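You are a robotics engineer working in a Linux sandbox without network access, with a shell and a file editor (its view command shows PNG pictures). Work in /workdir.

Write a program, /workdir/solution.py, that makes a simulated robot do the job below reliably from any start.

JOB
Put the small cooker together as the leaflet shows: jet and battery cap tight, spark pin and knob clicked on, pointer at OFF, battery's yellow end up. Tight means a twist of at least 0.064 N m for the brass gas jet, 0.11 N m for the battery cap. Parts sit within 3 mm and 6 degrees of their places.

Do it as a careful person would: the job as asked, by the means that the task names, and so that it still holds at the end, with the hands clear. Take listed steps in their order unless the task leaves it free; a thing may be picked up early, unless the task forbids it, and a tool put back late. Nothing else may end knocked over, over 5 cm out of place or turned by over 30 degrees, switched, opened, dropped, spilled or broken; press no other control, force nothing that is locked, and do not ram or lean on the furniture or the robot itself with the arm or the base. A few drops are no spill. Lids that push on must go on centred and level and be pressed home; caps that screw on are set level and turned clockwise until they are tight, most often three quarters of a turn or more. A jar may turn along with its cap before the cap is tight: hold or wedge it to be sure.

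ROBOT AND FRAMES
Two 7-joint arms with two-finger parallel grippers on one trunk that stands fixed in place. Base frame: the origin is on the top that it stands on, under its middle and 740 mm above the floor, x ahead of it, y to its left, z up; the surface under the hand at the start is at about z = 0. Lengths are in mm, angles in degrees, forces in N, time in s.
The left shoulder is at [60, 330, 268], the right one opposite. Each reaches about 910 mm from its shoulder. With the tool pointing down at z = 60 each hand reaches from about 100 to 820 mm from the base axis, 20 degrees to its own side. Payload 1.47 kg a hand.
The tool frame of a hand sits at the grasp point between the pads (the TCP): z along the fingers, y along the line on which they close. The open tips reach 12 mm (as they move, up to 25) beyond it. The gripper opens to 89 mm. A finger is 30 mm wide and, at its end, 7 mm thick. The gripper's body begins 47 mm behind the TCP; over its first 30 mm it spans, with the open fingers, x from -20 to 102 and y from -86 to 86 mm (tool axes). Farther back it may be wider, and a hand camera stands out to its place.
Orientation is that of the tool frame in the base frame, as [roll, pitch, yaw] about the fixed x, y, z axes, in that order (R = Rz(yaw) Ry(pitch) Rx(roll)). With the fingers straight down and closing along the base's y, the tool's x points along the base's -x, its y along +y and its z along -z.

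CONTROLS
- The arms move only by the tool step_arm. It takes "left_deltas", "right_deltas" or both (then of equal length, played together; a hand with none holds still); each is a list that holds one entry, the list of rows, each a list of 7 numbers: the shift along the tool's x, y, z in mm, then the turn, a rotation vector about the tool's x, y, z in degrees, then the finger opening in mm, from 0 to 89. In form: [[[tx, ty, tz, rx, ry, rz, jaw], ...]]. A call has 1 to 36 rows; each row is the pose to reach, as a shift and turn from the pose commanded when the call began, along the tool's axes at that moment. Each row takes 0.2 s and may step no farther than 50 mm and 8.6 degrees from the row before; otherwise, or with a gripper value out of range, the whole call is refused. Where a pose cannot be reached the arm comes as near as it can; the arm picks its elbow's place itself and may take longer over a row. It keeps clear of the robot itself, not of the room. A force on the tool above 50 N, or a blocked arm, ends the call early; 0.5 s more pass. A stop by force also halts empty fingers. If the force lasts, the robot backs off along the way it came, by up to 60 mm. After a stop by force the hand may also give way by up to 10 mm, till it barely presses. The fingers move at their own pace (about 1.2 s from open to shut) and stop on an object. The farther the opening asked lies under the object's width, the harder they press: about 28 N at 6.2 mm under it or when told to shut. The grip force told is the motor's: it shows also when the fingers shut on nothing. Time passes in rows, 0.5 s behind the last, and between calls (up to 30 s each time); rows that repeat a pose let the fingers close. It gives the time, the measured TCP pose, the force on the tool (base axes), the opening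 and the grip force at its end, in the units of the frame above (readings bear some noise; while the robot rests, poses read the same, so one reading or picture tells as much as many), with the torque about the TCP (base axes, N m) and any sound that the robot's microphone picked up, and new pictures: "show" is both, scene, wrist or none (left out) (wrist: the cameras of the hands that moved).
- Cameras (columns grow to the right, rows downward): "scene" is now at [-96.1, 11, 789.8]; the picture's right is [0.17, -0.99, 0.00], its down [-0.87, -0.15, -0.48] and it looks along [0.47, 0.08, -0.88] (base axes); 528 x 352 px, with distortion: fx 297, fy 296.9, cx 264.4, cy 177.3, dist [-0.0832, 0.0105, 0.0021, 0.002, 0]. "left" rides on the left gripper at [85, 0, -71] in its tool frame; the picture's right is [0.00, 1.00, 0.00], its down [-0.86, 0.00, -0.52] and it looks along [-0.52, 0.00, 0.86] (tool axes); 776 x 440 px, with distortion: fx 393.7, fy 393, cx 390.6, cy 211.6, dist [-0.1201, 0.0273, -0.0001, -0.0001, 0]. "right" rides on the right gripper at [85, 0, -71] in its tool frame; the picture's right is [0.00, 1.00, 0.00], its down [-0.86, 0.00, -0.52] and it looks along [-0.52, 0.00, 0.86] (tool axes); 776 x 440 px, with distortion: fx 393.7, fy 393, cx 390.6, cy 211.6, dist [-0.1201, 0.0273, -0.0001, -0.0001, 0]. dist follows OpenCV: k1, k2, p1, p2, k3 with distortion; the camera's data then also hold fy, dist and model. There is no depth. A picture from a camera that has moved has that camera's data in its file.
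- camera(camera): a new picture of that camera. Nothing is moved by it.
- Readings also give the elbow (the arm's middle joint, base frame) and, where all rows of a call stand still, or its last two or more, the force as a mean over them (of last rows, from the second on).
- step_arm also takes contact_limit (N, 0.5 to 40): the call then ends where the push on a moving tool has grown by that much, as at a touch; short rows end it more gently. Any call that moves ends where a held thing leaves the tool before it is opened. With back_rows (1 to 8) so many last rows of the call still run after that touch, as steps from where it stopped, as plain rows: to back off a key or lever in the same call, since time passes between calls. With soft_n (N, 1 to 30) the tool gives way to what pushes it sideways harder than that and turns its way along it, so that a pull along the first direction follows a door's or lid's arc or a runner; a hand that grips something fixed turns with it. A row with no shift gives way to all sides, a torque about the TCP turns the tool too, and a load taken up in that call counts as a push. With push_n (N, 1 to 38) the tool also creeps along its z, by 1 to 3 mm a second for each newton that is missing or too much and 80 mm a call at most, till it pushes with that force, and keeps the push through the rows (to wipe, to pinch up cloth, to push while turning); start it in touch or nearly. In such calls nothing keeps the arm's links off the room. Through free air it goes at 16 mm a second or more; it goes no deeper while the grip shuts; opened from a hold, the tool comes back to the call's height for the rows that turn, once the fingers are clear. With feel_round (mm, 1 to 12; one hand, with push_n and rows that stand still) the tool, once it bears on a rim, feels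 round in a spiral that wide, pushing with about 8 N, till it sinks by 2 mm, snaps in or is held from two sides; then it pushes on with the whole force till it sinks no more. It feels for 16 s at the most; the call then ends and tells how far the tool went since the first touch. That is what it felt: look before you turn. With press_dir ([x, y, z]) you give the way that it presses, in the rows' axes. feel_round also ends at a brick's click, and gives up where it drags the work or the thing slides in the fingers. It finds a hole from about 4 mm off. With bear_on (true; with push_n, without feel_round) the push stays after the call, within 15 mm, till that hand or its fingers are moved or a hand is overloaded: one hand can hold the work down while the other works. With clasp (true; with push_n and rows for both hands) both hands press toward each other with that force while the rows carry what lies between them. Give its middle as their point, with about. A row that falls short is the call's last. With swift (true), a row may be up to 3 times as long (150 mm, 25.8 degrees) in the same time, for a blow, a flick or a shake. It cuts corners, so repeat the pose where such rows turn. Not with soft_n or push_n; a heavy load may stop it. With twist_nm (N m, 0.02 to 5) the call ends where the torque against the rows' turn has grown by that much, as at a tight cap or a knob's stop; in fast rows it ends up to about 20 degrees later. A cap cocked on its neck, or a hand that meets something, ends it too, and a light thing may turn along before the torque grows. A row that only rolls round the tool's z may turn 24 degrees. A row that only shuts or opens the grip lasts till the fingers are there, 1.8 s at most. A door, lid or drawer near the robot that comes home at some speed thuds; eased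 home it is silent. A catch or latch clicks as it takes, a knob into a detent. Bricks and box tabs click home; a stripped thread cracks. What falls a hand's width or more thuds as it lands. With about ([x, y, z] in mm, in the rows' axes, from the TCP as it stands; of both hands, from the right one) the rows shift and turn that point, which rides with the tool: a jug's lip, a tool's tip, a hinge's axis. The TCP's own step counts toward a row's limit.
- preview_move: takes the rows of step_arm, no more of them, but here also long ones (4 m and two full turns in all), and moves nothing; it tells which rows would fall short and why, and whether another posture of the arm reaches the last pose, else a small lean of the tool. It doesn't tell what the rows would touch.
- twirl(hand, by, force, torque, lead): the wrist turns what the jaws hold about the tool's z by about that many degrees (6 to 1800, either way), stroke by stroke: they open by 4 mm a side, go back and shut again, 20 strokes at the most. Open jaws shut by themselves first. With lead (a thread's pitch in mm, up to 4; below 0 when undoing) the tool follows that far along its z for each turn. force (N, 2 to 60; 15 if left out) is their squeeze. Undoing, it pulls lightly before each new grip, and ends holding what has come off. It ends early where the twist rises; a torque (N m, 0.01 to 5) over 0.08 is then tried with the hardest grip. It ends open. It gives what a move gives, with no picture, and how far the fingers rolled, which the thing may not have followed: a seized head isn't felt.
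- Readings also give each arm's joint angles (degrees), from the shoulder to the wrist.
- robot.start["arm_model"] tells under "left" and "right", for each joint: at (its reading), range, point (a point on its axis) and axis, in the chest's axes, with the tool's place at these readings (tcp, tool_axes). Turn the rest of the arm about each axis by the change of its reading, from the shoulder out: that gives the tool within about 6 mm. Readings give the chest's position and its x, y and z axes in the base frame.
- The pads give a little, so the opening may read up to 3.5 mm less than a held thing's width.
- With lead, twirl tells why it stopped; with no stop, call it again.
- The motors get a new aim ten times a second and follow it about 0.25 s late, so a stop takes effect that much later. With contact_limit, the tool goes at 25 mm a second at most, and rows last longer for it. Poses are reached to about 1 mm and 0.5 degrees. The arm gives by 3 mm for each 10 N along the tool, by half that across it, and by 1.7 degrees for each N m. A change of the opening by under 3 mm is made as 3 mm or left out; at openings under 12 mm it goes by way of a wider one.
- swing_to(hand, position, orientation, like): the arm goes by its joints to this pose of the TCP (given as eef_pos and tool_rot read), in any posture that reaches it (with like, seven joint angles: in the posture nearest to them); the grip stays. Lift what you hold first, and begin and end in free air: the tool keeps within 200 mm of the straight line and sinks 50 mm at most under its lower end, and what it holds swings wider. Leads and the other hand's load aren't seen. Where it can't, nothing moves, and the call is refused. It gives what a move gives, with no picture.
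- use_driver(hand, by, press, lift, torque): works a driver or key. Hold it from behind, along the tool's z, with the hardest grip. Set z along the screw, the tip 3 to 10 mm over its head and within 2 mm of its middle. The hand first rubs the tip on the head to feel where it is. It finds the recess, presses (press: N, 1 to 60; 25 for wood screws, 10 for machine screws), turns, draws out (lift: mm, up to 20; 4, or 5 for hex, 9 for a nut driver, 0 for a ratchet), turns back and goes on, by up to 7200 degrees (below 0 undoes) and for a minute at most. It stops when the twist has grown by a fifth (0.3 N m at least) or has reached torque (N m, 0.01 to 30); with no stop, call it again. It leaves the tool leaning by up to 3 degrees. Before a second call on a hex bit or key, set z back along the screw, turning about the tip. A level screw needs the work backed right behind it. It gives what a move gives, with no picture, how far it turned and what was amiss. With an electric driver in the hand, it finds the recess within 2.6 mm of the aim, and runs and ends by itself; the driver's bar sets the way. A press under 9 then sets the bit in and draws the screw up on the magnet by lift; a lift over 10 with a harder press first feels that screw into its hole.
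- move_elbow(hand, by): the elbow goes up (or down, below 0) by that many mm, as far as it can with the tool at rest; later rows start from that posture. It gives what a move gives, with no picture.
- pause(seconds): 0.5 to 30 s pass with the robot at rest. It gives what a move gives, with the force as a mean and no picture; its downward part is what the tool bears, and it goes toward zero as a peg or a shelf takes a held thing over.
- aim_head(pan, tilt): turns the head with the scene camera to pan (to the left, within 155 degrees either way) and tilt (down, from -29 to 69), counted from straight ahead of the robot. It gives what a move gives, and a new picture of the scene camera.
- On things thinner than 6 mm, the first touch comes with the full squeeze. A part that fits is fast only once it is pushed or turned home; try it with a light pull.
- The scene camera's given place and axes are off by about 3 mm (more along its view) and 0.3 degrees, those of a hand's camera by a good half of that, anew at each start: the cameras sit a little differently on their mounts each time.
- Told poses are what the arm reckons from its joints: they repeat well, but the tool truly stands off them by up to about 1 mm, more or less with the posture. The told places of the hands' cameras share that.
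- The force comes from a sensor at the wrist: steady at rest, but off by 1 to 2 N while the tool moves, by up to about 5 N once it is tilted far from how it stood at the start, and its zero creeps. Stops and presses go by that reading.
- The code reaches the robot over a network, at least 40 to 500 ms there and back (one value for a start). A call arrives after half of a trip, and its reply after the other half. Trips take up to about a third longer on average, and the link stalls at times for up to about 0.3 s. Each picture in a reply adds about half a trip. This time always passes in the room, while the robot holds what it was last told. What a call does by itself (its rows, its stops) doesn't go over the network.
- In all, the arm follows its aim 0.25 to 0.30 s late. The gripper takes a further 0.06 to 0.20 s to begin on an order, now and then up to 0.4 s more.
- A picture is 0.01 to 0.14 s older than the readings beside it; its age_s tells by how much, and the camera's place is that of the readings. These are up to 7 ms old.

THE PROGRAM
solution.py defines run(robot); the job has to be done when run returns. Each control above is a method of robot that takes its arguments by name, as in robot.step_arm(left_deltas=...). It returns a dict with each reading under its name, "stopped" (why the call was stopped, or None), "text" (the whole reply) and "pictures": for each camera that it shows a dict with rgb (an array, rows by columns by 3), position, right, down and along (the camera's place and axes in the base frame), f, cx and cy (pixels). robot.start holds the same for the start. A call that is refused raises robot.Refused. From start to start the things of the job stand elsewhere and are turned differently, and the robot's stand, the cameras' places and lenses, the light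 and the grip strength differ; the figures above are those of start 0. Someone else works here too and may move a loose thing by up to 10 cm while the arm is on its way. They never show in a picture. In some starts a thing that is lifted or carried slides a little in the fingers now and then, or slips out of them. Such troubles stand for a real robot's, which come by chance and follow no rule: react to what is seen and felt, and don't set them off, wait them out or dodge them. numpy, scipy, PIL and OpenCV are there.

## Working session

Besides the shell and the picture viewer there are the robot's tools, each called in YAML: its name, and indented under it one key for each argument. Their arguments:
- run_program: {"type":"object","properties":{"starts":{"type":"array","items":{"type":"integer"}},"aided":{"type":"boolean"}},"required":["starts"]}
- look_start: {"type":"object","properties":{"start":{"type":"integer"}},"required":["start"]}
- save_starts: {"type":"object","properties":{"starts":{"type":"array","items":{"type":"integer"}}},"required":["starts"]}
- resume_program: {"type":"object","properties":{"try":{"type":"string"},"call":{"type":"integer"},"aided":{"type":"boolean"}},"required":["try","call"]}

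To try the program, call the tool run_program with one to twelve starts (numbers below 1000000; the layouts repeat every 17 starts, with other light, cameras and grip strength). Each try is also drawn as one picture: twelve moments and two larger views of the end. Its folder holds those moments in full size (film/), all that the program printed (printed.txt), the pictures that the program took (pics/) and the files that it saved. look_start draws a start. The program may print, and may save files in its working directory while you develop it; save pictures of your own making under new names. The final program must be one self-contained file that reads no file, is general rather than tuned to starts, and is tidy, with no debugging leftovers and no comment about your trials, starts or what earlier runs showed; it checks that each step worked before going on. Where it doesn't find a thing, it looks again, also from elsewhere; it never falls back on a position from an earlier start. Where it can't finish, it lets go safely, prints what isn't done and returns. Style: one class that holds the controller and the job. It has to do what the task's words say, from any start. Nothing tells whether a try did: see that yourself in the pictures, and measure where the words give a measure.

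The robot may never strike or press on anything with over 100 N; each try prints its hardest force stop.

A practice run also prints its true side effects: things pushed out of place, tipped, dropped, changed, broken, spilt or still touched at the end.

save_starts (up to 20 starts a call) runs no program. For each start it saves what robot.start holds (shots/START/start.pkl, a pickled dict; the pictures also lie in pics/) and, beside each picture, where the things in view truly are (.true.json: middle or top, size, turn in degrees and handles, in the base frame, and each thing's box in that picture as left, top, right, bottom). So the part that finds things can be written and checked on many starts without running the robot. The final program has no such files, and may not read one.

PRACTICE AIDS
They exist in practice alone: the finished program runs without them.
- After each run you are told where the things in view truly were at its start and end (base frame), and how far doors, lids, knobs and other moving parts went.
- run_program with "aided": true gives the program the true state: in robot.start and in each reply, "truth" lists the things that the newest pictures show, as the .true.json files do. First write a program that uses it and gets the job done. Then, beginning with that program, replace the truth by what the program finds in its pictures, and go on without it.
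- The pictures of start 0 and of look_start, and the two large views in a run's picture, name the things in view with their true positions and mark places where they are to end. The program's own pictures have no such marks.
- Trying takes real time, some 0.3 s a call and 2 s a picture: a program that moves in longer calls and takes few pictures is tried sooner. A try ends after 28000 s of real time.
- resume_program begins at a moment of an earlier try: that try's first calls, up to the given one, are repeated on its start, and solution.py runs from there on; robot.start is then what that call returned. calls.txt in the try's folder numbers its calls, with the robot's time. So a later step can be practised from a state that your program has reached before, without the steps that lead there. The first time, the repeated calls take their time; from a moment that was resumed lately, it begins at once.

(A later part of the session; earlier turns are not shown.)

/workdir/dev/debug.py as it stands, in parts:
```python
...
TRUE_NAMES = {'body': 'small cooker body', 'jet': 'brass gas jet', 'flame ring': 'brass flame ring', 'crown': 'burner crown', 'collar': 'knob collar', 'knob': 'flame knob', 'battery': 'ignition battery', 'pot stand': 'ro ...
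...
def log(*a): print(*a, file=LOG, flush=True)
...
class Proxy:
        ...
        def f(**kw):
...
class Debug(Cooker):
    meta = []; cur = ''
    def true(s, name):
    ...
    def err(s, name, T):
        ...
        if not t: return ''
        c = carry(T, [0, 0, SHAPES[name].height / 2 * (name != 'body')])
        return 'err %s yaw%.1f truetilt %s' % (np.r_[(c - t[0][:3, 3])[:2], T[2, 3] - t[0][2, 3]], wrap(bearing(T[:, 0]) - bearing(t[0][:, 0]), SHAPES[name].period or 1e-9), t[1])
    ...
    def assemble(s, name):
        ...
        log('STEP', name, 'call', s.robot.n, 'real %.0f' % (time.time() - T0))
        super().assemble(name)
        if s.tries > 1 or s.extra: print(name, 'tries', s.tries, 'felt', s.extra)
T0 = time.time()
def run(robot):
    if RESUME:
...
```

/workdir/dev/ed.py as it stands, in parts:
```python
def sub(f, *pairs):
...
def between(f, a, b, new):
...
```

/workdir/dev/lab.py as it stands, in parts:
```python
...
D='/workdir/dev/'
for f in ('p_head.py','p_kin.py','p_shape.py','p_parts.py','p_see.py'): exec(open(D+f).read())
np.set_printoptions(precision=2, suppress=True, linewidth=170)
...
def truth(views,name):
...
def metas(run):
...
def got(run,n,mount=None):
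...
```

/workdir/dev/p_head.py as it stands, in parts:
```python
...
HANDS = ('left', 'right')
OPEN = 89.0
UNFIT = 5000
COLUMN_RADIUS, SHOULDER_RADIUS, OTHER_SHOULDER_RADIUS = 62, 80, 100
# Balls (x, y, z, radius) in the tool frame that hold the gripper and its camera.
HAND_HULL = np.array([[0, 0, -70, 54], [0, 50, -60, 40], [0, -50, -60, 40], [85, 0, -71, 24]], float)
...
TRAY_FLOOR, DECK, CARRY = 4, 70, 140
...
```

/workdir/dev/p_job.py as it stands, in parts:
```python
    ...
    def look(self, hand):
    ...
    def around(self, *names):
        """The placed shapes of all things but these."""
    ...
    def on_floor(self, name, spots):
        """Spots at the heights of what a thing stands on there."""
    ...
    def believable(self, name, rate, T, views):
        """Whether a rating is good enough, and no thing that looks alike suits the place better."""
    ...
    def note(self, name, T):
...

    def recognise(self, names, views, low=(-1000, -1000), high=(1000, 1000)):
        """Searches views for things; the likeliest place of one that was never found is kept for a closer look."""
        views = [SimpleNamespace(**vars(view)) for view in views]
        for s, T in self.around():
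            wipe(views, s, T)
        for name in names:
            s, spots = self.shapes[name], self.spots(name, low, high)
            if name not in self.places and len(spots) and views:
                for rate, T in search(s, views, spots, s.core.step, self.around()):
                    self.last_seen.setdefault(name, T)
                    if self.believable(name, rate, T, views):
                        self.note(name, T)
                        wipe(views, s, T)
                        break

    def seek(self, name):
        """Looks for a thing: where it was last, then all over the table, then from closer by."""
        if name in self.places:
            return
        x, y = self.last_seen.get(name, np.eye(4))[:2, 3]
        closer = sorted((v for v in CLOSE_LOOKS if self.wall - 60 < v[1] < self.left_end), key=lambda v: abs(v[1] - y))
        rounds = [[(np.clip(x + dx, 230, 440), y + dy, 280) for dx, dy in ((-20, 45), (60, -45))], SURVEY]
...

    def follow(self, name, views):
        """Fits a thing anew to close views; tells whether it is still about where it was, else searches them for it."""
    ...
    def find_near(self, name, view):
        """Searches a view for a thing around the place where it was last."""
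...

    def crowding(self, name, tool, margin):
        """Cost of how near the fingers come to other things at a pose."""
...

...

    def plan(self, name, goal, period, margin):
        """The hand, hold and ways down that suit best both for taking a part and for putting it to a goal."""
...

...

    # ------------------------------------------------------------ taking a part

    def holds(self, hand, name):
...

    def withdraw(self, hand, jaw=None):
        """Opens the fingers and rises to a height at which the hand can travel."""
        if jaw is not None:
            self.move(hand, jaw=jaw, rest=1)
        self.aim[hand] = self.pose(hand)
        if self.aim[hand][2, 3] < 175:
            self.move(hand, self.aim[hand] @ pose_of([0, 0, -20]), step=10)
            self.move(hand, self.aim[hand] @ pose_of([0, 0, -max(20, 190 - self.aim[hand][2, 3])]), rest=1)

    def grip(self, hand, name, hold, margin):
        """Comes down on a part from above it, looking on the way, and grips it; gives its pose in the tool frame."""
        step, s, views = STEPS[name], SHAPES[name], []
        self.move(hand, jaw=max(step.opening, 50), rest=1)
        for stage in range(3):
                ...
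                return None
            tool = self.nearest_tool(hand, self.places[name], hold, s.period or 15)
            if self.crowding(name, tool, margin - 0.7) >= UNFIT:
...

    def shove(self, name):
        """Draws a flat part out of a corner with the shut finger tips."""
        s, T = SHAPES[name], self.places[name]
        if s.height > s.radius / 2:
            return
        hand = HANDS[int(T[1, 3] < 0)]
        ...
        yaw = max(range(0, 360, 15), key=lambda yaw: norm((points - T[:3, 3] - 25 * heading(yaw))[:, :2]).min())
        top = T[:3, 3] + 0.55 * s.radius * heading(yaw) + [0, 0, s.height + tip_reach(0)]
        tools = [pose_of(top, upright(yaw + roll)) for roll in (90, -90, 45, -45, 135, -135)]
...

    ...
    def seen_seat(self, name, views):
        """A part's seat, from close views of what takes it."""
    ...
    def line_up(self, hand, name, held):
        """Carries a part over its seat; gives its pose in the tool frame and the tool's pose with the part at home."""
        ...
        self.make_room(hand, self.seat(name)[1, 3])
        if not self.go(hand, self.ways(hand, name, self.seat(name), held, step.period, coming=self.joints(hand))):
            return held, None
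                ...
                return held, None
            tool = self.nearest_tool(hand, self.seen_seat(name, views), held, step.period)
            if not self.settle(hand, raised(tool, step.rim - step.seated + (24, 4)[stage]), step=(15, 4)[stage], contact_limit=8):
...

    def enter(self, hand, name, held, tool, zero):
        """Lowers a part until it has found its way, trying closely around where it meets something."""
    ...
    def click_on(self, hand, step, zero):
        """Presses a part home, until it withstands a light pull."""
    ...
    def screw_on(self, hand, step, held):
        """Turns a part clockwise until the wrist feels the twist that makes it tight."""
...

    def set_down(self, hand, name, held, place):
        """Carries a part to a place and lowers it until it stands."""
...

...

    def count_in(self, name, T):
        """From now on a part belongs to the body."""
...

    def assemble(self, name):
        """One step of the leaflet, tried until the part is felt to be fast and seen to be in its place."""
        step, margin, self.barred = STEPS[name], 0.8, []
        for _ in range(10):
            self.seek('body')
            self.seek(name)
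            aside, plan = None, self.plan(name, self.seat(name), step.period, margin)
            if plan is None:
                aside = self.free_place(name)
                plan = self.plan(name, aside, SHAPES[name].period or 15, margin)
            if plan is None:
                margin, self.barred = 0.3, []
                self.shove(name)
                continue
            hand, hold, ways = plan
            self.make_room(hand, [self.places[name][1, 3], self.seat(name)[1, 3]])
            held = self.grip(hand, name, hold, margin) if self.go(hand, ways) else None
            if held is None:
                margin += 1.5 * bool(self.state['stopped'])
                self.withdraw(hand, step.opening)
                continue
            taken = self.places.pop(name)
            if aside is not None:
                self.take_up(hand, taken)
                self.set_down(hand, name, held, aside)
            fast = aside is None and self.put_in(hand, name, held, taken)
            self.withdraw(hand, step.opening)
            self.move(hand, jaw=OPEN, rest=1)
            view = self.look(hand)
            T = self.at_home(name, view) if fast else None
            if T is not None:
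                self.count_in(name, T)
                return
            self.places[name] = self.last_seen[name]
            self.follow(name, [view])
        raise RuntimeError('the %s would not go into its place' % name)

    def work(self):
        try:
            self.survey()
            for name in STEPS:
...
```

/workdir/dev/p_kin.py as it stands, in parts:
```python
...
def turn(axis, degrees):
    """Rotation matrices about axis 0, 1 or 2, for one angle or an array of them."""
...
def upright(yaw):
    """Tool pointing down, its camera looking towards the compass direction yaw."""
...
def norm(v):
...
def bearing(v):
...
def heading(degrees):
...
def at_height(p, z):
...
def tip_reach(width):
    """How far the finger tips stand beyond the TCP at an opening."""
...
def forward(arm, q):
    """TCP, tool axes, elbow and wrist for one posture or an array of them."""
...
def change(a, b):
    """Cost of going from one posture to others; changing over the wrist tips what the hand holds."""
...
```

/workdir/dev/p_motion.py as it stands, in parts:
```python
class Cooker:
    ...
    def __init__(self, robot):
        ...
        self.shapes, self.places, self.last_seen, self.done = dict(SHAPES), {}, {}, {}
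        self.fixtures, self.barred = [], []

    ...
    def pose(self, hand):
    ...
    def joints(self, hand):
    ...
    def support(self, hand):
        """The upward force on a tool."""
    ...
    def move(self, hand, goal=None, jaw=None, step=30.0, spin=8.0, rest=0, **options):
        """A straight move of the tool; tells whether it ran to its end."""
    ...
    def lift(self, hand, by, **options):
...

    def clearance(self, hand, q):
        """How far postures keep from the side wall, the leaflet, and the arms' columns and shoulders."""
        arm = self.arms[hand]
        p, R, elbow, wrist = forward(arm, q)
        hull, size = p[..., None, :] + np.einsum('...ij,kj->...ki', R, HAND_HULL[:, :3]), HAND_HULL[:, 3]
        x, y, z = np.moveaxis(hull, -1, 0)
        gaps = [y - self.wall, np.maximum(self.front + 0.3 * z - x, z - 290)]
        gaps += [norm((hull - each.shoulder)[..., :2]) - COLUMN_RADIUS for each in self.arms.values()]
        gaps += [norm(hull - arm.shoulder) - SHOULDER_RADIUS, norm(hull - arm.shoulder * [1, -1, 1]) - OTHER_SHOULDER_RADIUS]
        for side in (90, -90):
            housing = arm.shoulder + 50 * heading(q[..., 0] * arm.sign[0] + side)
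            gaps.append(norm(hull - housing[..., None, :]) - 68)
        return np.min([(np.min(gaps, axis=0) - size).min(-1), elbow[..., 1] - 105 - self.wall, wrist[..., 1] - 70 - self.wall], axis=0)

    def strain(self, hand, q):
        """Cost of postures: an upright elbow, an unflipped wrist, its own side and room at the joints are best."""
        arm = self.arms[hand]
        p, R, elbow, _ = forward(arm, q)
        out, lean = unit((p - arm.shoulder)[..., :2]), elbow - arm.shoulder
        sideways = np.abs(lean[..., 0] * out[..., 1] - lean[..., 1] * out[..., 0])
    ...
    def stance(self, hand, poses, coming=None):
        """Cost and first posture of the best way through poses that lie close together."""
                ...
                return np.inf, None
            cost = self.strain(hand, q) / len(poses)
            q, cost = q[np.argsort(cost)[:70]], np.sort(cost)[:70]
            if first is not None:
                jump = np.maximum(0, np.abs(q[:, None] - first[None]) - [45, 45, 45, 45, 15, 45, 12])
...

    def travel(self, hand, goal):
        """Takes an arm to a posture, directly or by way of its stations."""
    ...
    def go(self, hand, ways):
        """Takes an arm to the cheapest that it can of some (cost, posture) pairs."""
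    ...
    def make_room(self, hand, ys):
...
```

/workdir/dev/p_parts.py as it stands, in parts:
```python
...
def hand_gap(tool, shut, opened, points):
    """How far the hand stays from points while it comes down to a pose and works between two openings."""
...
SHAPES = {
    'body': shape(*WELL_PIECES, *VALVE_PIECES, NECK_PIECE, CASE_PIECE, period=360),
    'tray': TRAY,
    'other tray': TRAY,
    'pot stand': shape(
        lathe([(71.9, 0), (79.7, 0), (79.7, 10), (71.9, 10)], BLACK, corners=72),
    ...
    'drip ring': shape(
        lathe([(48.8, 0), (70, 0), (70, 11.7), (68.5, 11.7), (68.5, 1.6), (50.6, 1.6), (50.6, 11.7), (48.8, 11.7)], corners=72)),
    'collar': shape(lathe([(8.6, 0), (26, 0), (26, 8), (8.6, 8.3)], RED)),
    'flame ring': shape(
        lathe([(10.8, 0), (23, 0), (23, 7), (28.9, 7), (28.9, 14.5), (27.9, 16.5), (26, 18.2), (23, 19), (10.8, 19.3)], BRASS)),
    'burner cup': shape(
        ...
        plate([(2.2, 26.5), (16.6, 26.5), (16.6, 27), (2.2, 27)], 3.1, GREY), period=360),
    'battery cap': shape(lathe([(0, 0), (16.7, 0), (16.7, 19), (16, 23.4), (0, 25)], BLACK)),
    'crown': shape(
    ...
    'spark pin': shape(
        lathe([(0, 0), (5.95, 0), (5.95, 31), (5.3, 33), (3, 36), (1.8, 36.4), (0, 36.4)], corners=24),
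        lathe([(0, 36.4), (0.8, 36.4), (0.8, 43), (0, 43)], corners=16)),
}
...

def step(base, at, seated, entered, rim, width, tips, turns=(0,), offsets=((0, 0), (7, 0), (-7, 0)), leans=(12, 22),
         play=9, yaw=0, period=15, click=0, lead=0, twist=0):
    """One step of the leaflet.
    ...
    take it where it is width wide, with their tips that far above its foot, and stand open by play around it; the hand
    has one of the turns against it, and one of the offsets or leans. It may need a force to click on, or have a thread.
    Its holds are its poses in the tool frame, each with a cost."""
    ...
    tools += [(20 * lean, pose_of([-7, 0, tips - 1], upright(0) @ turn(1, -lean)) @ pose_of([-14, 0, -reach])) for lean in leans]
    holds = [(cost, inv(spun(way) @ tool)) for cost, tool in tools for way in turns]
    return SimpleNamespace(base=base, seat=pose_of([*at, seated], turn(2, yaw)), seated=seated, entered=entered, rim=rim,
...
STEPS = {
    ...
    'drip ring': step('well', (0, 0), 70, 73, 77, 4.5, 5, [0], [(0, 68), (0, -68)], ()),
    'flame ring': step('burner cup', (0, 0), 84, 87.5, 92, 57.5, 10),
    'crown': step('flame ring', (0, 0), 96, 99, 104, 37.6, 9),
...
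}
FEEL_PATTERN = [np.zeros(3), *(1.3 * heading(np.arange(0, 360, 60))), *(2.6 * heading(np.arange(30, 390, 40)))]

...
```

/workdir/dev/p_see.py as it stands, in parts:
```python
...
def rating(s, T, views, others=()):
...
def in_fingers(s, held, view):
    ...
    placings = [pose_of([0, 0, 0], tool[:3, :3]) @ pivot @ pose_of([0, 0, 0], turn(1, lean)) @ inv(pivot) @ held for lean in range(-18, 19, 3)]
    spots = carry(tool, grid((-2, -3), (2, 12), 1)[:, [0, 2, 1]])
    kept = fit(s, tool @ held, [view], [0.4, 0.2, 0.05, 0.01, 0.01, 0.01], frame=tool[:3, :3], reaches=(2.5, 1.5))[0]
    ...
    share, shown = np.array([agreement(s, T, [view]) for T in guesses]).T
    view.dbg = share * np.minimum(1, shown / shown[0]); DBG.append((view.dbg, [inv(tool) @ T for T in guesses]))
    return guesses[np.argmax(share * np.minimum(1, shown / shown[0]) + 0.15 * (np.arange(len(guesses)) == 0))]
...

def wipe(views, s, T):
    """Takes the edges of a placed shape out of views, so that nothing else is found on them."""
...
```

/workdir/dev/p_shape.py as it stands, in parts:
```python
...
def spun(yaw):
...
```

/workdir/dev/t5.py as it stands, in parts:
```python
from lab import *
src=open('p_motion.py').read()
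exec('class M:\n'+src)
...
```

```bash
cd /workdir/dev; cat ed.py; cat t25.py; mkdir -p bak34; cp p_*.py debug.py bak34/; cat > e.py <<'E'
from ed import *
P='p_parts.py'
sub(P,"[(0, 0), (5.95, 0), (5.95, 31), (5.3, 33), (3, 36), (1.8, 36.4), (0, 36.4)]","[(0, 0), (5.8, 0), (5.8, 31), (5.3, 32.6), (3, 36), (0, 36)]")
sub(P,"[(0, 36.4), (0.8, 36.4), (0.8, 43), (0, 43)]","[(0, 36), (0.9, 36), (0.9, 43), (0, 43)]")
sub(P,"(28.9, 7), (28.9, 14.5), (27.9, 16.5), (26, 18.2), (23, 19), (10.8, 19.3)]","(29, 7), (29, 14.9), (25.6, 17.9), (21, 19), (10.8, 19.1)]")
sub(P,"[(48.8, 0), (70, 0), (70, 11.7), (68.5, 11.7), (68.5, 1.6), (50.6, 1.6), (50.6, 11.7), (48.8, 11.7)]","[(48.9, 0), (70.2, 0), (70.2, 11.5), (68.7, 11.5), (68.7, 1), (50.7, 1), (50.7, 11.5), (48.9, 11.5)]")
sub(P,"[(0, 0), (16.7, 0), (16.7, 19), (16, 23.4), (0, 25)]","[(0, 0), (16.8, 0), (16.8, 18.6), (16, 23.4), (13, 24.6), (0, 25)]")
sub(P,"84, 87.5, 92,","84, 86.4, 92,")
s=open(P).read(); s=s[:s.index('FEEL_PATTERN')]+'''FEEL_PATTERN = [np.zeros(3), *(1.1 * heading(np.arange(0, 360, 60))), *(2.3 * heading(np.arange(30, 390, 40)))]


def fallen(name, tilt, at):
    """A part that has fallen over by tilt, as a shape of its own with the part's pose in it and its holds.

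    The fingers take it where its axis is at that height above its foot."""
    s, T = SHAPES[name], pose_of([0, 0, 0], turn(1, tilt))
    T[:3, 3] = -at_height(carry(T, s.middle), carry(T, s.points)[:, 2].min())
    lying, (x, _, z) = shape(placed_piece(s, T), period=360), carry(T, np.array([0, 0, at]))
    lying.part = T
    lying.holds = [(0, inv(pose_of([x, 0, max(2, z - 8) + tip_reach(STEPS[name].width)], upright(yaw)))) for yaw in (0, 180)]
    return lying


FALLEN = {name: fallen(name, tilt, at) for name, tilt, at in (
    ('jet', 90, 17.5), ('spark pin', 90, 20), ('burner cup', 67.5, 35), ('battery', 90, 28), ('battery cap', 90, 18))}
# Where in the body's frame a fallen part is stood up again, with the hand level beside the deck.
DECK_EDGE = [pose_of([x, y, DECK], turn(2, yaw) @ turn(1, 5)) for x, y, yaws in (
    (-78, 83, (0, -45, -90)), (-78, -83, (0, 45, 90)), (85, 83, (-60, -90, -120)), (85, -83, (60, 90, 120)),
    (168, 0, (150, 180, 210))) for yaw in yaws]


def turns(place, period):
    """A place turned by each period, or by small steps for a round thing."""
    return [place @ spun(yaw) for yaw in np.arange(0, 360, period or 15)]


def drawn_back(tool, by):
    """A tool's pose so much higher: back along its fingers, or straight up if they point sideways."""
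    return tool @ pose_of([0, 0, by / tool[2, 2]]) if tool[2, 2] < -0.8 else raised(tool, by)


def above(tool, hold):
    """A tool's pose drawn back so far that the part that it holds so can be carried."""
    return drawn_back(tool, max(70, CARRY - (tool @ hold)[2, 3]) + 60 * (1 + tool[2, 2]))
'''
open(P,'w').write(s)
sub(P,"play=9, yaw=0, period=15,","play=9, yaw=0, period=0,")
sub(P,"width, tips, turns=(0,),","width, tips, rolls=(0,),")
sub(P,"has one of the turns against it","has one of the rolls against it")
sub(P,"for cost, tool in tools for way in turns]","for cost, tool in tools for way in rolls]")

P='p_see.py'
sub(P,"grid((-2, -3), (2, 12), 1)","grid((-1, -3), (1, 12), 1)")
between(P,"    view.dbg = share","def wipe",'''    aside = np.array([abs((inv(tool) @ T @ inv(held) @ pivot - pivot)[0, 3]) for T in guesses])
    scores = share * np.minimum(1, shown / shown[0]) - 0.04 * aside
    view.dbg = scores; DBG.append((view.dbg, [inv(tool) @ T for T in guesses]))
    return guesses[np.argmax(scores + 0.15 * (np.arange(len(guesses)) == 0))]
DBG = []


''')

P='p_motion.py'
between(P,"    def clearance(","    def strain(",'''    def clearance(self, hand, q):
        """How far postures keep from the table, the side wall, the leaflet, and the arms' columns and shoulders."""
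        arm = self.arms[hand]
        p, R, elbow, wrist = forward(arm, q)
        hull, size = p[..., None, :] + np.einsum('...ij,kj->...ki', R, HAND_HULL[:, :3]), HAND_HULL[:, 3]

        def room(points):
            x, y, z = np.moveaxis(points, -1, 0)
            return np.min([z, y - self.wall, np.maximum(self.front + 0.3 * z - x, z - 290)], axis=0)

        gaps = [room(hull), norm(hull - arm.shoulder) - SHOULDER_RADIUS]
        gaps += [norm((hull - each.shoulder)[..., :2]) - COLUMN_RADIUS for each in self.arms.values()]
        for side in (90, -90):
            housing = arm.shoulder + 50 * heading(q[..., 0] * arm.sign[0] + side)
            gaps.append(norm(hull - housing[..., None, :]) - 68)
        return np.min([(np.min(gaps, axis=0) - size).min(-1), elbow[..., 1] - 105 - self.wall, room(wrist - [0, 0, 40]) - 70,
                       norm((p - arm.shoulder * [1, -1, 1])[..., :2]) - OTHER_ARM_RADIUS], axis=0)

''')
sub('p_head.py',"COLUMN_RADIUS, SHOULDER_RADIUS, OTHER_SHOULDER_RADIUS = 62, 80, 100","COLUMN_RADIUS, SHOULDER_RADIUS, OTHER_ARM_RADIUS = 62, 80, 178")
sub(P,"        self.fixtures, self.barred = [], []","        self.fixtures, self.barred, self.handled = [], [], set()")

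P='p_job.py'
between(P,"    def recognise(","    def seek(",'''    def recognise(self, names, views, low=(-1000, -1000), high=(1000, 1000)):
        """Searches views for things, of which those that a hand has been at may have fallen over.

        The likeliest place of a thing that was never found is kept for a closer look."""
        views = [SimpleNamespace(**vars(view)) for view in views]
        for s, T in self.around():
            wipe(views, s, T)
        for name in [name for name in names if name not in self.places and views]:
            forms = [SHAPES[name], FALLEN[name]] if name in FALLEN.keys() & self.handled else [self.shapes[name]]
            spots = self.spots(name, low, high)
            found = [(rate - 0.06 * k, s, T) for k, s in enumerate(forms) if len(spots)
                     for rate, T in search(s, views, spots, s.core.step, self.around())]
            for rate, s, T in sorted(found, key=lambda f: -f[0]):
                self.last_seen.setdefault(name, T)
                if self.believable(name, rate, T, views):
                    self.shapes[name] = s
                    self.note(name, T)
                    wipe(views, s, T)
                    break

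''')
between(P,"    def crowding(","    # ------------------------------------------------------------ taking a part",'''    def lies(self, name):
        return self.shapes[name] is FALLEN.get(name)

    def crowding(self, name, tool, margin):
        """Cost of how near the hand comes to other things at a pose."""
        step, cost = STEPS[name], 0
        for s, T in self.around(name):
            if norm((carry(T, s.middle) - tool[:3, 3] + 140 * tool[:3, 2])[:2]) < s.radius + 150:
                gap = hand_gap(tool, step.width, step.opening, carry(T, s.points))
                cost += 8 * max(0, 6 - gap) ** 2 + UNFIT * (gap < margin)
        return cost

    def ways(self, hand, name, places, hold, margin=-0.5, coming=None):
        """(cost, posture above) pairs with which a hand comes down on places of a part that it holds so."""
        found = []
        for tool in places @ inv(hold):
            cost = self.crowding(name, tool, margin)
            if cost < UNFIT:
                strain, q = self.stance(hand, [above(tool, hold), tool], coming)
                if strain < UNFIT:
                    found.append((cost + strain, q))
        return found

    def plan(self, name, goals, margin):
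        """The hand, hold and ways down that suit best both for taking a part and for putting it to one of some goals."""
        s, best = self.shapes[name], (UNFIT, None)
        for extra, hold in s.holds if self.lies(name) else STEPS[name].holds:
            for hand in HANDS if extra < best[0] else ():
                takes = self.ways(hand, name, turns(self.places[name], s.period), hold, margin)
                puts = self.ways(hand, name, goals, hold) if takes else []
                if puts:
                    costs, ends = (np.array(column) for column in zip(*puts))
                    takes = [(cost + extra + np.min(costs + change(q, ends)) + change(self.joints(hand), q) / 3, q) for cost, q in takes]
                    best = min(best, (min(cost for cost, _ in takes), (hand, hold, takes)), key=lambda b: b[0])
        return best[1]

    def free_place(self, name):
        """A place with room around it and handy for both hands: on a tray or, for a part that cannot roll, the deck."""
        spots = self.on_floor(name, grid((240, -300), (420, 300), 20))
        spots = spots[(spots[:, 2] > 0) & (spots[:, 2] < DECK + 1 - 2 * self.lies(name))]
        points = np.vstack([carry(T, s.points) for s, T in self.around(name)])
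        room = np.array([norm((points[points[:, 2] > spot[2] - 8] - spot)[:, :2]).min() for spot in spots])
        return pose_of(spots[np.argmax(np.minimum(room - SHAPES[name].radius, 35) - 0.05 * np.abs(spots[:, 1]))])

    def nearest_tool(self, hand, places, hold):
        """The hand's pose for that one of a part's places which it is above."""
        return min(places @ inv(hold), key=lambda tool: np.abs((above(tool, hold) - self.aim[hand]) * [60, 60, 60, 1]).sum())

''')
between(P,"    def withdraw(","    def grip(",'''    def withdraw(self, hand, jaw=None):
        """Opens the fingers and rises to a height at which the hand can travel."""
        if jaw is not None:
            self.move(hand, jaw=jaw, rest=1)
        tool = self.aim[hand] = self.pose(hand)
        if tool[2, 3] < 175:
            self.move(hand, drawn_back(tool, 20), step=10)
            self.move(hand, drawn_back(tool, max(40, 190 - tool[2, 3])), rest=1)

''')
sub(P,"        step, s, views = STEPS[name], SHAPES[name], []\n","        step, s, views = STEPS[name], self.shapes[name], []\n")
sub(P,"self.nearest_tool(hand, self.places[name], hold, s.period or 15)","self.nearest_tool(hand, turns(self.places[name], s.period), hold)")
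sub(P,'''        """Draws a flat part out of a corner with the shut finger tips."""
        s, T = SHAPES[name], self.places[name]
        if s.height > s.radius / 2:
            return''','''        """Draws a flat or fallen part out of a corner with the shut finger tips."""
        s, T, flat = self.shapes[name], self.places[name], SHAPES[name].height < SHAPES[name].radius / 2
        if not flat and not self.lies(name):
            return''')
sub(P,"0.55 * s.radius * heading(yaw)","0.55 * flat * s.radius * heading(yaw)")
sub(P,"self.ways(hand, name, self.seat(name), held, step.period, coming","self.ways(hand, name, turns(self.seat(name), step.period), held, coming")
sub(P,"self.nearest_tool(hand, self.seen_seat(name, views), held, step.period)","self.nearest_tool(hand, turns(self.seen_seat(name, views), step.period), held)")
between(P,"    def set_down(","    def count_in(",'''    def bed_down(self, hand, name, held):
        """Brings a loose part that has found its way to the middle of its place and to the bottom."""
        off = (self.seat(name) - self.pose(hand) @ held)[:3, 3]
        if norm(off[:2]) > 1 or off[2] < -1:
            self.lift(hand, 0.8)
            self.move(hand, pose_of(off - [0, 0, 2.5]) @ self.aim[hand], step=1, contact_limit=3)
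        return True

    def set_down(self, hand, name, held, places):
        """Carries a part to one of some places and lowers it until it stands."""
        self.lift(hand, max(0, CARRY - (self.pose(hand) @ held)[2, 3]), step=10)
        self.make_room(hand, [place[1, 3] for place in places])
        if self.go(hand, self.ways(hand, name, places, held, coming=self.joints(hand))) and self.holds(hand, name):
            tool = self.nearest_tool(hand, places, held)
            self.move(hand, raised(tool, 50))
            self.move(hand, raised(tool, -8), step=3, contact_limit=3)
        elif self.holds(hand, name):
            self.lift(hand, -CARRY - 10, step=5, contact_limit=4)
        self.last_seen[name] = self.pose(hand) @ held

    def take_up(self, hand, name, held):
        """Lifts a gripped part off its place; tells whether the fingers still have it."""
        top = above(self.aim[hand], held)
        self.lift(hand, 16, step=4, contact_limit=10)
        if self.holds(hand, name):
            self.move(hand, top, step=20)
        return self.holds(hand, name)

    def put_aside(self, hand, name, held, places):
        """Brings a gripped part to where it is handier, which may stand it up."""
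        if self.take_up(hand, name, held):
            self.set_down(hand, name, held, places)
        T = self.last_seen[name]
        if tilt_of(T) > 45:
            self.shapes[name], T = SHAPES[name], pose_of((T @ self.shapes[name].part)[:3, 3])
        self.note(name, pose_of(self.on_floor(name, T[None, :3, 3])[0], T[:3, :3]))

    def put_in(self, hand, name, held, taken):
        """Brings a gripped part to its seat and makes it fast; tells whether that felt right."""
        step, zero = STEPS[name], self.support(hand)
        entered = (step.click or step.lead) and norm((taken - self.seat(name))[:3, 3]) < step.entered - step.seated
        if not entered and not self.take_up(hand, name, held):
            return False
        for _ in range(4):
            if entered or not self.holds(hand, name) or 'body' not in self.places:
                break
            held, tool = self.line_up(hand, name, held)
            zero = self.support(hand)
            entered = tool is not None and self.enter(hand, name, held, tool, zero)
            if not entered:
                self.lift(hand, max(0, CARRY - (self.pose(hand) @ held)[2, 3]), step=10)
        if entered:
            self.last_seen[name] = self.pose(hand) @ held
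            if step.click:
                return self.click_on(hand, step, zero)
            return self.screw_on(hand, step, held) if step.lead else self.bed_down(hand, name, held)
        if self.holds(hand, name):
            self.set_down(hand, name, held, turns(taken, SHAPES[name].period))
        else:
            self.last_seen[name] = pose_of(self.on_floor(name, self.pose(hand)[None, :3, 3])[0])
        return False

    def at_home(self, name, view):
        """A part's pose in the body's frame if a view shows it within the limits of its place, else None."""
        s, seat, others = SHAPES[name], self.seat(name), self.around()
        rate, T = max(((rating(s, T, [view], others), T) for T in (
            refine(s, seat @ spun(yaw), [view], others, 2, 0.7) for yaw in (s.yaws if name == 'jet' else [0]))), key=lambda f: f[0])
        leaning = refine(s, T, [view], others, 3, rise=3, tilt=6)
        askew = tilt_of(leaning) > 4 and rating(s, leaning, [view], others) > rate + 0.1
        off = inv(seat) @ T
        turned = name in ('knob', 'pot stand') and abs(bearing(off[:, 0])) > 4.5
        if askew or turned or rate < LEAST_RATING[name] - 0.17 or norm(off[:2, 3]) > 2.7 or abs(off[2, 3]) > 2.3:
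            return None
        return STEPS[name].seat @ pose_of(at_height(off[:3, 3], 0), off[:3, :3])

''')
between(P,"    def assemble(","    def work(",'''    def assemble(self, name):
        """One step of the leaflet, tried until the part is felt to be fast and seen to be in its place."""
        step, margin, self.barred = STEPS[name], 0.8, []
        for _ in range(12):
            self.seek('body')
            self.seek(name)
            aside = self.places['body'] @ DECK_EDGE @ inv(FALLEN[name].part) if self.lies(name) else None
            plan = self.plan(name, turns(self.seat(name), step.period) if aside is None else aside, margin)
            if plan is None:
                aside = turns(self.free_place(name), 0)
                plan = self.plan(name, aside, margin)
            if plan is None:
                margin, self.barred = 0.3, []
                self.shove(name)
                continue
            hand, hold, ways = plan
            self.make_room(hand, [self.places[name][1, 3], self.seat(name)[1, 3]])
            self.handled.add(name)
            held = self.grip(hand, name, hold, margin) if self.go(hand, ways) else None
            if held is None:
                margin += 1.5 * bool(self.state['stopped'])
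                self.withdraw(hand, step.opening)
                continue
            taken = self.places.pop(name)
            if aside is not None:
                self.put_aside(hand, name, held, aside)
                self.withdraw(hand, step.opening)
                continue
            fast = self.put_in(hand, name, held, taken)
            self.withdraw(hand, step.opening)
            self.move(hand, jaw=OPEN, rest=1)
            view = self.look(hand)
            T = self.at_home(name, view) if fast else None
            if T is not None:
                self.count_in(name, T)
                return
            self.places[name] = self.last_seen[name]
            self.follow(name, [view])
        raise RuntimeError('the %s would not go into its place' % name)

''')
P='debug.py'
between(P,"    def plan(","    def travel(",'''    def plan(s, name, goals, margin):
        t = time.time(); p = super().plan(name, goals, margin)
        log('  plan', name, 'lies' * s.lies(name), 'm', margin, 'to', goals[0][:3, 3], *([None] if p is None else (p[0], p[1][:3, 3], 'lean %.0f' % (180 - tilt_of(p[1])), 'cost %.0f' % min(c for c, _ in p[2]))), '%.1fs' % (time.time() - t)); return p
    def take_up(s, hand, name, held):
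        if name in TOPPLE and name not in s.toppled:
            s.toppled = s.toppled | {name}; log('  TOPPLE', name)
            s.lift(hand, 16, step=4); s.lift(hand, 14 + 15 * np.random.rand(), step=10); tool = s.aim[hand]
            s.move(hand, tool @ pose_of([0, 0, 0], turn(1, TOPPLE[name])), spin=8); s.move(hand, jaw=STEPS[name].opening + 10, rest=3); s.move(hand, raised(s.aim[hand], 30)); s.move(hand, raised(tool, 30), rest=2)
            return False
        return super().take_up(hand, name, held)
''')
sub(P,"    meta = []; cur = ''","    meta = []; cur = ''; toppled = set()")
sub(P,"        c = carry(T, [0, 0, SHAPES[name].height / 2 * (name != 'body')])","        if t[1] > 50: u = s.robot.truth[TRUE_NAMES.get(name, name)]; return 'LYING %s yaw %s tilt %s' % (u['centre'], u['yaw'], u['tilt'])\n        c = carry(T, [0, 0, SHAPES[name].height / 2 * (name != 'body')])")
sub(P,"T0 = time.time()","T0 = time.time()\nTOPPLE = {}")
E
python3 e.py; ./mk
```

```text
def sub(f, *pairs):
    s = open('/workdir/dev/' + f).read()
    for a, b in zip(pairs[::2], pairs[1::2]):
        assert s.count(a) == 1, (s.count(a), a)
        s = s.replace(a, b)
    open('/workdir/dev/' + f, 'w').write(s)
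def between(f, a, b, new):
    s = open('/workdir/dev/' + f).read()
    i = s.index(a); j = s.index(b, i) if b else len(s)
    open('/workdir/dev/' + f, 'w').write(s[:i] + new + s[j:])
import sys,pickle,glob,time,os
src=open('/workdir/solution.py').read().split('# ======== development')[0]; exec(src)
np.set_printoptions(precision=0,suppress=True)
from multiprocessing import Pool
def cooker(pk):
    n,sv=pickle.load(open(pk,'rb')); c=Cooker.__new__(Cooker); vars(c).update(sv); c.barred=[]; c.shapes=dict(SHAPES); c.done={}; return c
def one(d):
    c=cooker(d+'/state_jet.pkl'); t=d[-2:]
    for name,st in STEPS.items():
        p=c.plan(name,c.seat(name),st.period,0.8)
        if p is None: t+=' %s:NONE'%name
        else:
            cost=min(k for k,_ in p[2]); lean=180-tilt_of(p[1])
            t+=' '+(p[0][0] if cost<450 and lean<1 else '[%s %s %d L%d]'%(name,p[0][0],cost,round(lean)))
        del c.places[name]; c.count_in(name,st.seat)
    return t
if __name__=='__main__':
    for t in Pool(2).map(one,sorted(glob.glob('/workdir/runs/%s_start*'%sys.argv[1]))): print(t)
```

```bash
cd /workdir/dev; python3 - <<'E'
from ed import *
sub('p_job.py',"self.note(name, pose_of(self.on_floor(name, T[None, :3, 3])[0], T[:3, :3]))","self.note(name, pose_of(self.on_floor(name, T[None, :3, 3])[0], turn(2, bearing(T[:, 0]))))")
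sub('t25.py',"c.plan(name,c.seat(name),st.period,0.8)","c.plan(name,turns(c.seat(name),st.period),0.8)","c.done={}; return","c.done={}; c.handled=set(); return")
E
./mk; nproc; cat > t31.py <<'E'
from t25 import *
def one(d):
    c=cooker(d+'/state_jet.pkl'); t=d[-2:]; rng=np.random.default_rng(int(d.split('start')[1]))
    for name,st in STEPS.items():
        if name in FALLEN:
            T0=c.places[name]; c.shapes[name]=FALLEN[name]; t+=' | '+name[-4:]
            for k in range(2):
                yaw=rng.uniform(0,360); c.places[name]=pose_of(T0[:3,3]+25*heading(yaw),turn(2,yaw)); t0=time.time()
                p=c.plan(name,c.places['body']@DECK_EDGE@inv(FALLEN[name].part),0.8)
                if p is None:
                    p=c.plan(name,turns(c.free_place(name),0),0.8); t+=' none' if p is None else ' move'
                else: t+=' %s%d'%(p[0][0],min(k for k,_ in p[2]))
        del c.places[name]; c.count_in(name,st.seat)
    return t
if __name__=='__main__':
    for t in Pool(2).map(one,sorted(glob.glob('/workdir/runs/%s_start*'%sys.argv[1]))): print(t)
E
time python3 t31.py 034; time python3 t25.py 034
```

```text
2
t1 | jet r4139 r612 |  pin none r218 |  cup l53 l57 | tery none r286 |  cap none r733
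10 | jet r266 r245 |  pin none none |  cup l498 l176 | tery none none |  cap none none
11 | jet r194 none |  pin none r168 |  cup none r319 | tery r3203 r290 |  cap none none
13 | jet none none |  pin none r183 |  cup l433 l450 | tery none r3133 |  cap none r258
14 | jet none l544 |  pin none none |  cup l54 l55 | tery none none |  cap none none
15 | jet none none |  pin r161 r135 |  cup none l445 | tery none r249 |  cap r3942 r266
16 | jet none none |  pin r204 r207 |  cup l453 l110 | tery none none |  cap r369 none
17 | jet none r384 |  pin r273 r238 |  cup l61 l92 | tery r279 none |  cap none r614
22 | jet r526 r300 |  pin r158 none |  cup l113 l103 | tery none none |  cap r623 r4083
t3 | jet r209 r200 |  pin r254 r122 |  cup none none | tery r200 r261 |  cap r389 r273
t6 | jet none r289 |  pin r220 r225 |  cup l3720 none | tery none r372 |  cap none r362
t8 | jet r828 r425 |  pin r282 none |  cup none l549 | tery r362 r310 |  cap r3980 none
t1 [jet r 543 L12] [spark pin r 451 L0] l l [flame ring l 556 L0] [crown l 635 L0] l r r [battery cap r 529 L22] l
10 r r [burner cup l 493 L12] r [flame ring l 801 L22] r [collar r 361 L12] r r r l
11 r r [burner cup l 508 L0] r [flame ring l 652 L0] l [collar r 318 L12] r r r l
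13 r r [burner cup l 667 L22] r [flame ring l 738 L0] r [collar r 429 L12] r r r l
14 r r l r [flame ring l 463 L0] l l l r l l
15 r r [burner cup l 644 L22] r l [crown l 521 L12] r [knob l 472 L0] r [battery cap r 310 L12] l
16 r r [burner cup l 406 L12] r [flame ring l 483 L0] r [collar l 732 L0] [knob r 914 L0] r [battery cap r 303 L12] l
17 [jet r 451 L0] r l r [flame ring l 498 L0] [crown l 516 L0] collar:NONE r r [battery cap r 511 L22] l
22 r [spark pin r 474 L0] l r l [crown l 527 L12] r r r [battery cap r 407 L12] l
t3 r r [burner cup l 618 L22] r [flame ring l 567 L0] l [collar r 382 L12] r r r l
t6 r r [burner cup l 534 L0] l l l [collar l 361 L12] l r l l
t8 [jet r 436 L12] r [burner cup l 635 L22] r [flame ring l 1079 L12] [crown l 554 L0] [collar r 499 L22] [knob r 485 L0] r [battery cap r 528 L22] l
real	0m5.962s
user	0m11.156s
sys	0m0.161s

real	0m30.335s
user	0m59.105s
sys	0m0.128s
```

```bash
cd /workdir/dev; cat > t32.py <<'E'
import lab,t25
from t25 import *
def one(d):
    run=os.path.basename(d); M=lab.metas(run); t=d[-2:]
    c=cooker(d+'/state_jet.pkl')
    for name,st in STEPS.items():
        ns=[n for n,m in M.items() if m['cur']==name]
        if not ns or name in M[ns[-1]]['places']: break
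        v=lab.got(run,ns[-1]); c.places=dict(v.m['places'])
        s,seat,others=SHAPES[name],c.seat(name),c.around()
        rate,T=max(((rating(s,T,[v],others),T) for T in (refine(s,seat@spun(y),[v],others,2,.7) for y in (s.yaws if name=='jet' else [0]))),key=lambda f:f[0])
        L=refine(s,T,[v],others,3,rise=3,tilt=6)
        t+=' %2d%+3d/%.0f'%(rate*100,100*(rating(s,L,[v],others)-rate),tilt_of(L))
        c.count_in(name,st.seat)
    return t
if __name__=='__main__':
    for t in Pool(2).map(one,sorted(glob.glob('/workdir/runs/%s_start*'%sys.argv[1]))): print(t)
E
python3 t32.py 034; cat > t33.py <<'E'
import lab,t25
from t25 import *
def one(d):
    run=os.path.basename(d); M=lab.metas(run); t=d[-2:]
    c=cooker(d+'/state_jet.pkl'); P=dict(c.places)
    for name in FALLEN:
        ns=[n for n,m in M.items() if m['cur']==name and 'held' not in m]
        if len(ns)<3: continue
        v=lab.got(run,ns[0]); c.places=dict(v.m['places']); p=c.places[name][:3,3]; t0=time.time()
        r=[]
        for gone in (0,1):
            if not gone: T=c.places.pop(name)
            else: c.places[name]=T
            w=SimpleNamespace(**vars(v))
            for s,Q in c.around(): wipe([w],s,Q)
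            f=search(FALLEN[name],[w],c.spots(name,p[:2]-130,p[:2]+130),2.5,c.around()); r.append(f[0][0]*100 if f else 0)
        t+=' | %s %d %d (%.0fs)'%(name[-4:],*r,(time.time()-t0)/2)
    return t
if __name__=='__main__':
    for t in Pool(2).map(one,sorted(glob.glob('/workdir/runs/%s_start*'%sys.argv[1]))): print(t)
    d='/workdir/runs/034_start6'; c=cooker(d+'/state_burnercup.pkl'); v=lab.got('034_start6',179); del c.places['burner cup']; c.handled={'burner cup'}
    c.find_near('burner cup',v); print(c.lies('burner cup'),c.places['burner cup'],rating(FALLEN['burner cup'],c.places['burner cup'],[v]))
E
python3 t33.py 034
```

```text
t1 68 +0/0 59 +1/0 76 +0/0 70 +2/0 78 +0/1 81 -2/1 93 +0/0 54 +1/1 75 -4/2 78 +1/1 78 +0/0
10 61 +2/0 66 +0/1 84 +0/0 67 -2/1 84 +0/0 84 +0/1 88 +0/0 74 -3/1 74 +0/2 59 +6/5 63 +3/0
11 59 +2/1 62 +0/1 83 +0/0 63 +3/0 51+28/6 86 -1/1 88 +0/0 60 +1/2 79 +0/3 71 -2/1 55 +0/0
13 66 +3/1 66 +1/0 69 +0/0 65 +0/0 82 +0/1 82 +0/1 86 -1/0 77 +1/1 78 +2/4 78 +0/1 71 +0/0
14 66 +0/0 61 -1/0 78 -1/0 70 +0/0 82 +0/1 86 -2/1 90 -1/0 65 -2/3 80 +0/1 70 +2/1 77 +0/0
15 59 +0/1 62 +1/1 67 +0/0 76 +2/0 81 +1/1 75 -2/2 90 +0/0 69 -1/1 77 +0/2 44 +3/6 59 +2/0
16 65 -1/1 62 +0/1 83 +0/0 74 +2/0 77 +0/0 85 -1/1 91 +0/0 71 -2/2 72 +1/2 51 +1/3 62 +0/0
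17 67 -1/1 56 -1/1 84 +0/0 72 +2/0 81 +1/1 87 +0/1 87 +1/0 62 +0/2 74 +0/3 60 +2/2 78 +0/0
22 63 -2/0 52 +0/0 77 +0/0 71 +0/0 72 +0/1 62 +1/2 86 +0/0 61 +1/2 72 +1/4 73 -1/1 65 +0/0
t3 65 +0/2 62 +0/1 81 +0/0 63 +1/1 76 +4/1 77 -2/1 89 +0/0 52 +0/2 80 -1/4 47 +4/5 55 +0/0
t6 69 -2/1 68 +0/0  0 +0/0
t8 71 +0/1 66 +0/0 77 +0/0 74 +0/0 84 +0/0 87 +0/1 85 +1/0 72 +2/1 80 +0/1 61 +0/2 62 -1/0
t1 | jet 26 7 (1s) |  pin 38 38 (1s) |  cup 32 26 (1s) | tery 12 3 (1s) |  cap 49 32 (1s)
10 | jet 31 7 (1s) |  pin 38 30 (1s) |  cup 35 34 (1s) | tery 11 3 (1s) |  cap 37 25 (1s)
11 | jet 36 6 (1s) |  pin 38 38 (1s) |  cup 31 39 (1s) | tery 10 6 (1s) |  cap 35 35 (1s)
13 | jet 34 6 (1s) |  pin 44 41 (1s) |  cup 40 26 (1s) | tery 10 3 (1s) |  cap 36 18 (1s)
14 | jet 27 6 (0s) |  pin 39 30 (1s) |  cup 33 3 (1s) | tery 11 13 (1s) |  cap 33 23 (1s)
15 | jet 33 9 (1s) |  pin 53 53 (1s) |  cup 41 24 (1s) | tery 11 13 (1s) |  cap 45 19 (1s)
16 | jet 27 9 (0s) |  pin 38 38 (1s) |  cup 38 23 (1s) | tery 12 8 (1s) |  cap 42 30 (1s)
17 | jet 30 13 (1s) |  pin 43 43 (1s) |  cup 29 11 (1s) | tery 10 6 (1s) |  cap 53 30 (1s)
22 | jet 30 9 (0s) |  pin 30 32 (1s) |  cup 30 14 (1s) | tery 12 7 (1s) |  cap 41 31 (1s)
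t3 | jet 29 13 (0s) |  pin 34 34 (1s) |  cup 37 23 (1s) | tery 11 7 (1s) |  cap 45 45 (1s)
t6 | jet 28 6 (0s) |  pin 45 45 (1s) |  cup 33 17 (1s)
t8 | jet 37 6 (0s) |  pin 39 39 (1s) |  cup 38 25 (1s) | tery 17 17 (1s) |  cap 40 37 (1s)
True [[ -1.   0.  -0.  22.]
 [ -0.  -1.  -0. 483.]
 [ -0.   0.   1.   0.]
 [  0.   0.   0.   1.]] 0.7670633453262838
```

```bash
cd /workdir/dev; python3 - <<'E'
from ed import *
sub('p_motion.py',"            cost = self.strain(hand, q) / len(poses)\n","            cost = self.strain(hand, q)\n            cost = np.where(cost < UNFIT, cost / len(poses), cost)\n")
sub('debug.py',"        super().assemble(name)\n","""        if TOPPLE and name not in TOPPLE: return
        try: super().assemble(name)
        except RuntimeError as e:
            if not TOPPLE: raise
            print('FAILED', e); log('  FAILED', e); s.places.pop(name, None); s.done[name] = STEPS[name].seat
""","TOPPLE = {}","TOPPLE = eval(os.environ.get('X', 'TOPPLE_SET'))")
sub('mk',"cat dev/debug.py >>",'sed "s/eval(os.environ.get(.X., .TOPPLE_SET.))/${TOP:-dict()}/" dev/debug.py >>')
E
TOP="{'jet': 35, 'spark pin': 15, 'burner cup': 35, 'battery': 12, 'battery cap': 45}" ./mk; grep -n "^TOPPLE" ../solution.py; python3 t25.py 034 | grep -c NONE
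```

```text
1510:TOPPLE = {'jet': 35, 'spark pin': 15, 'burner cup': 35, 'battery': 12, 'battery cap': 45}
1
```

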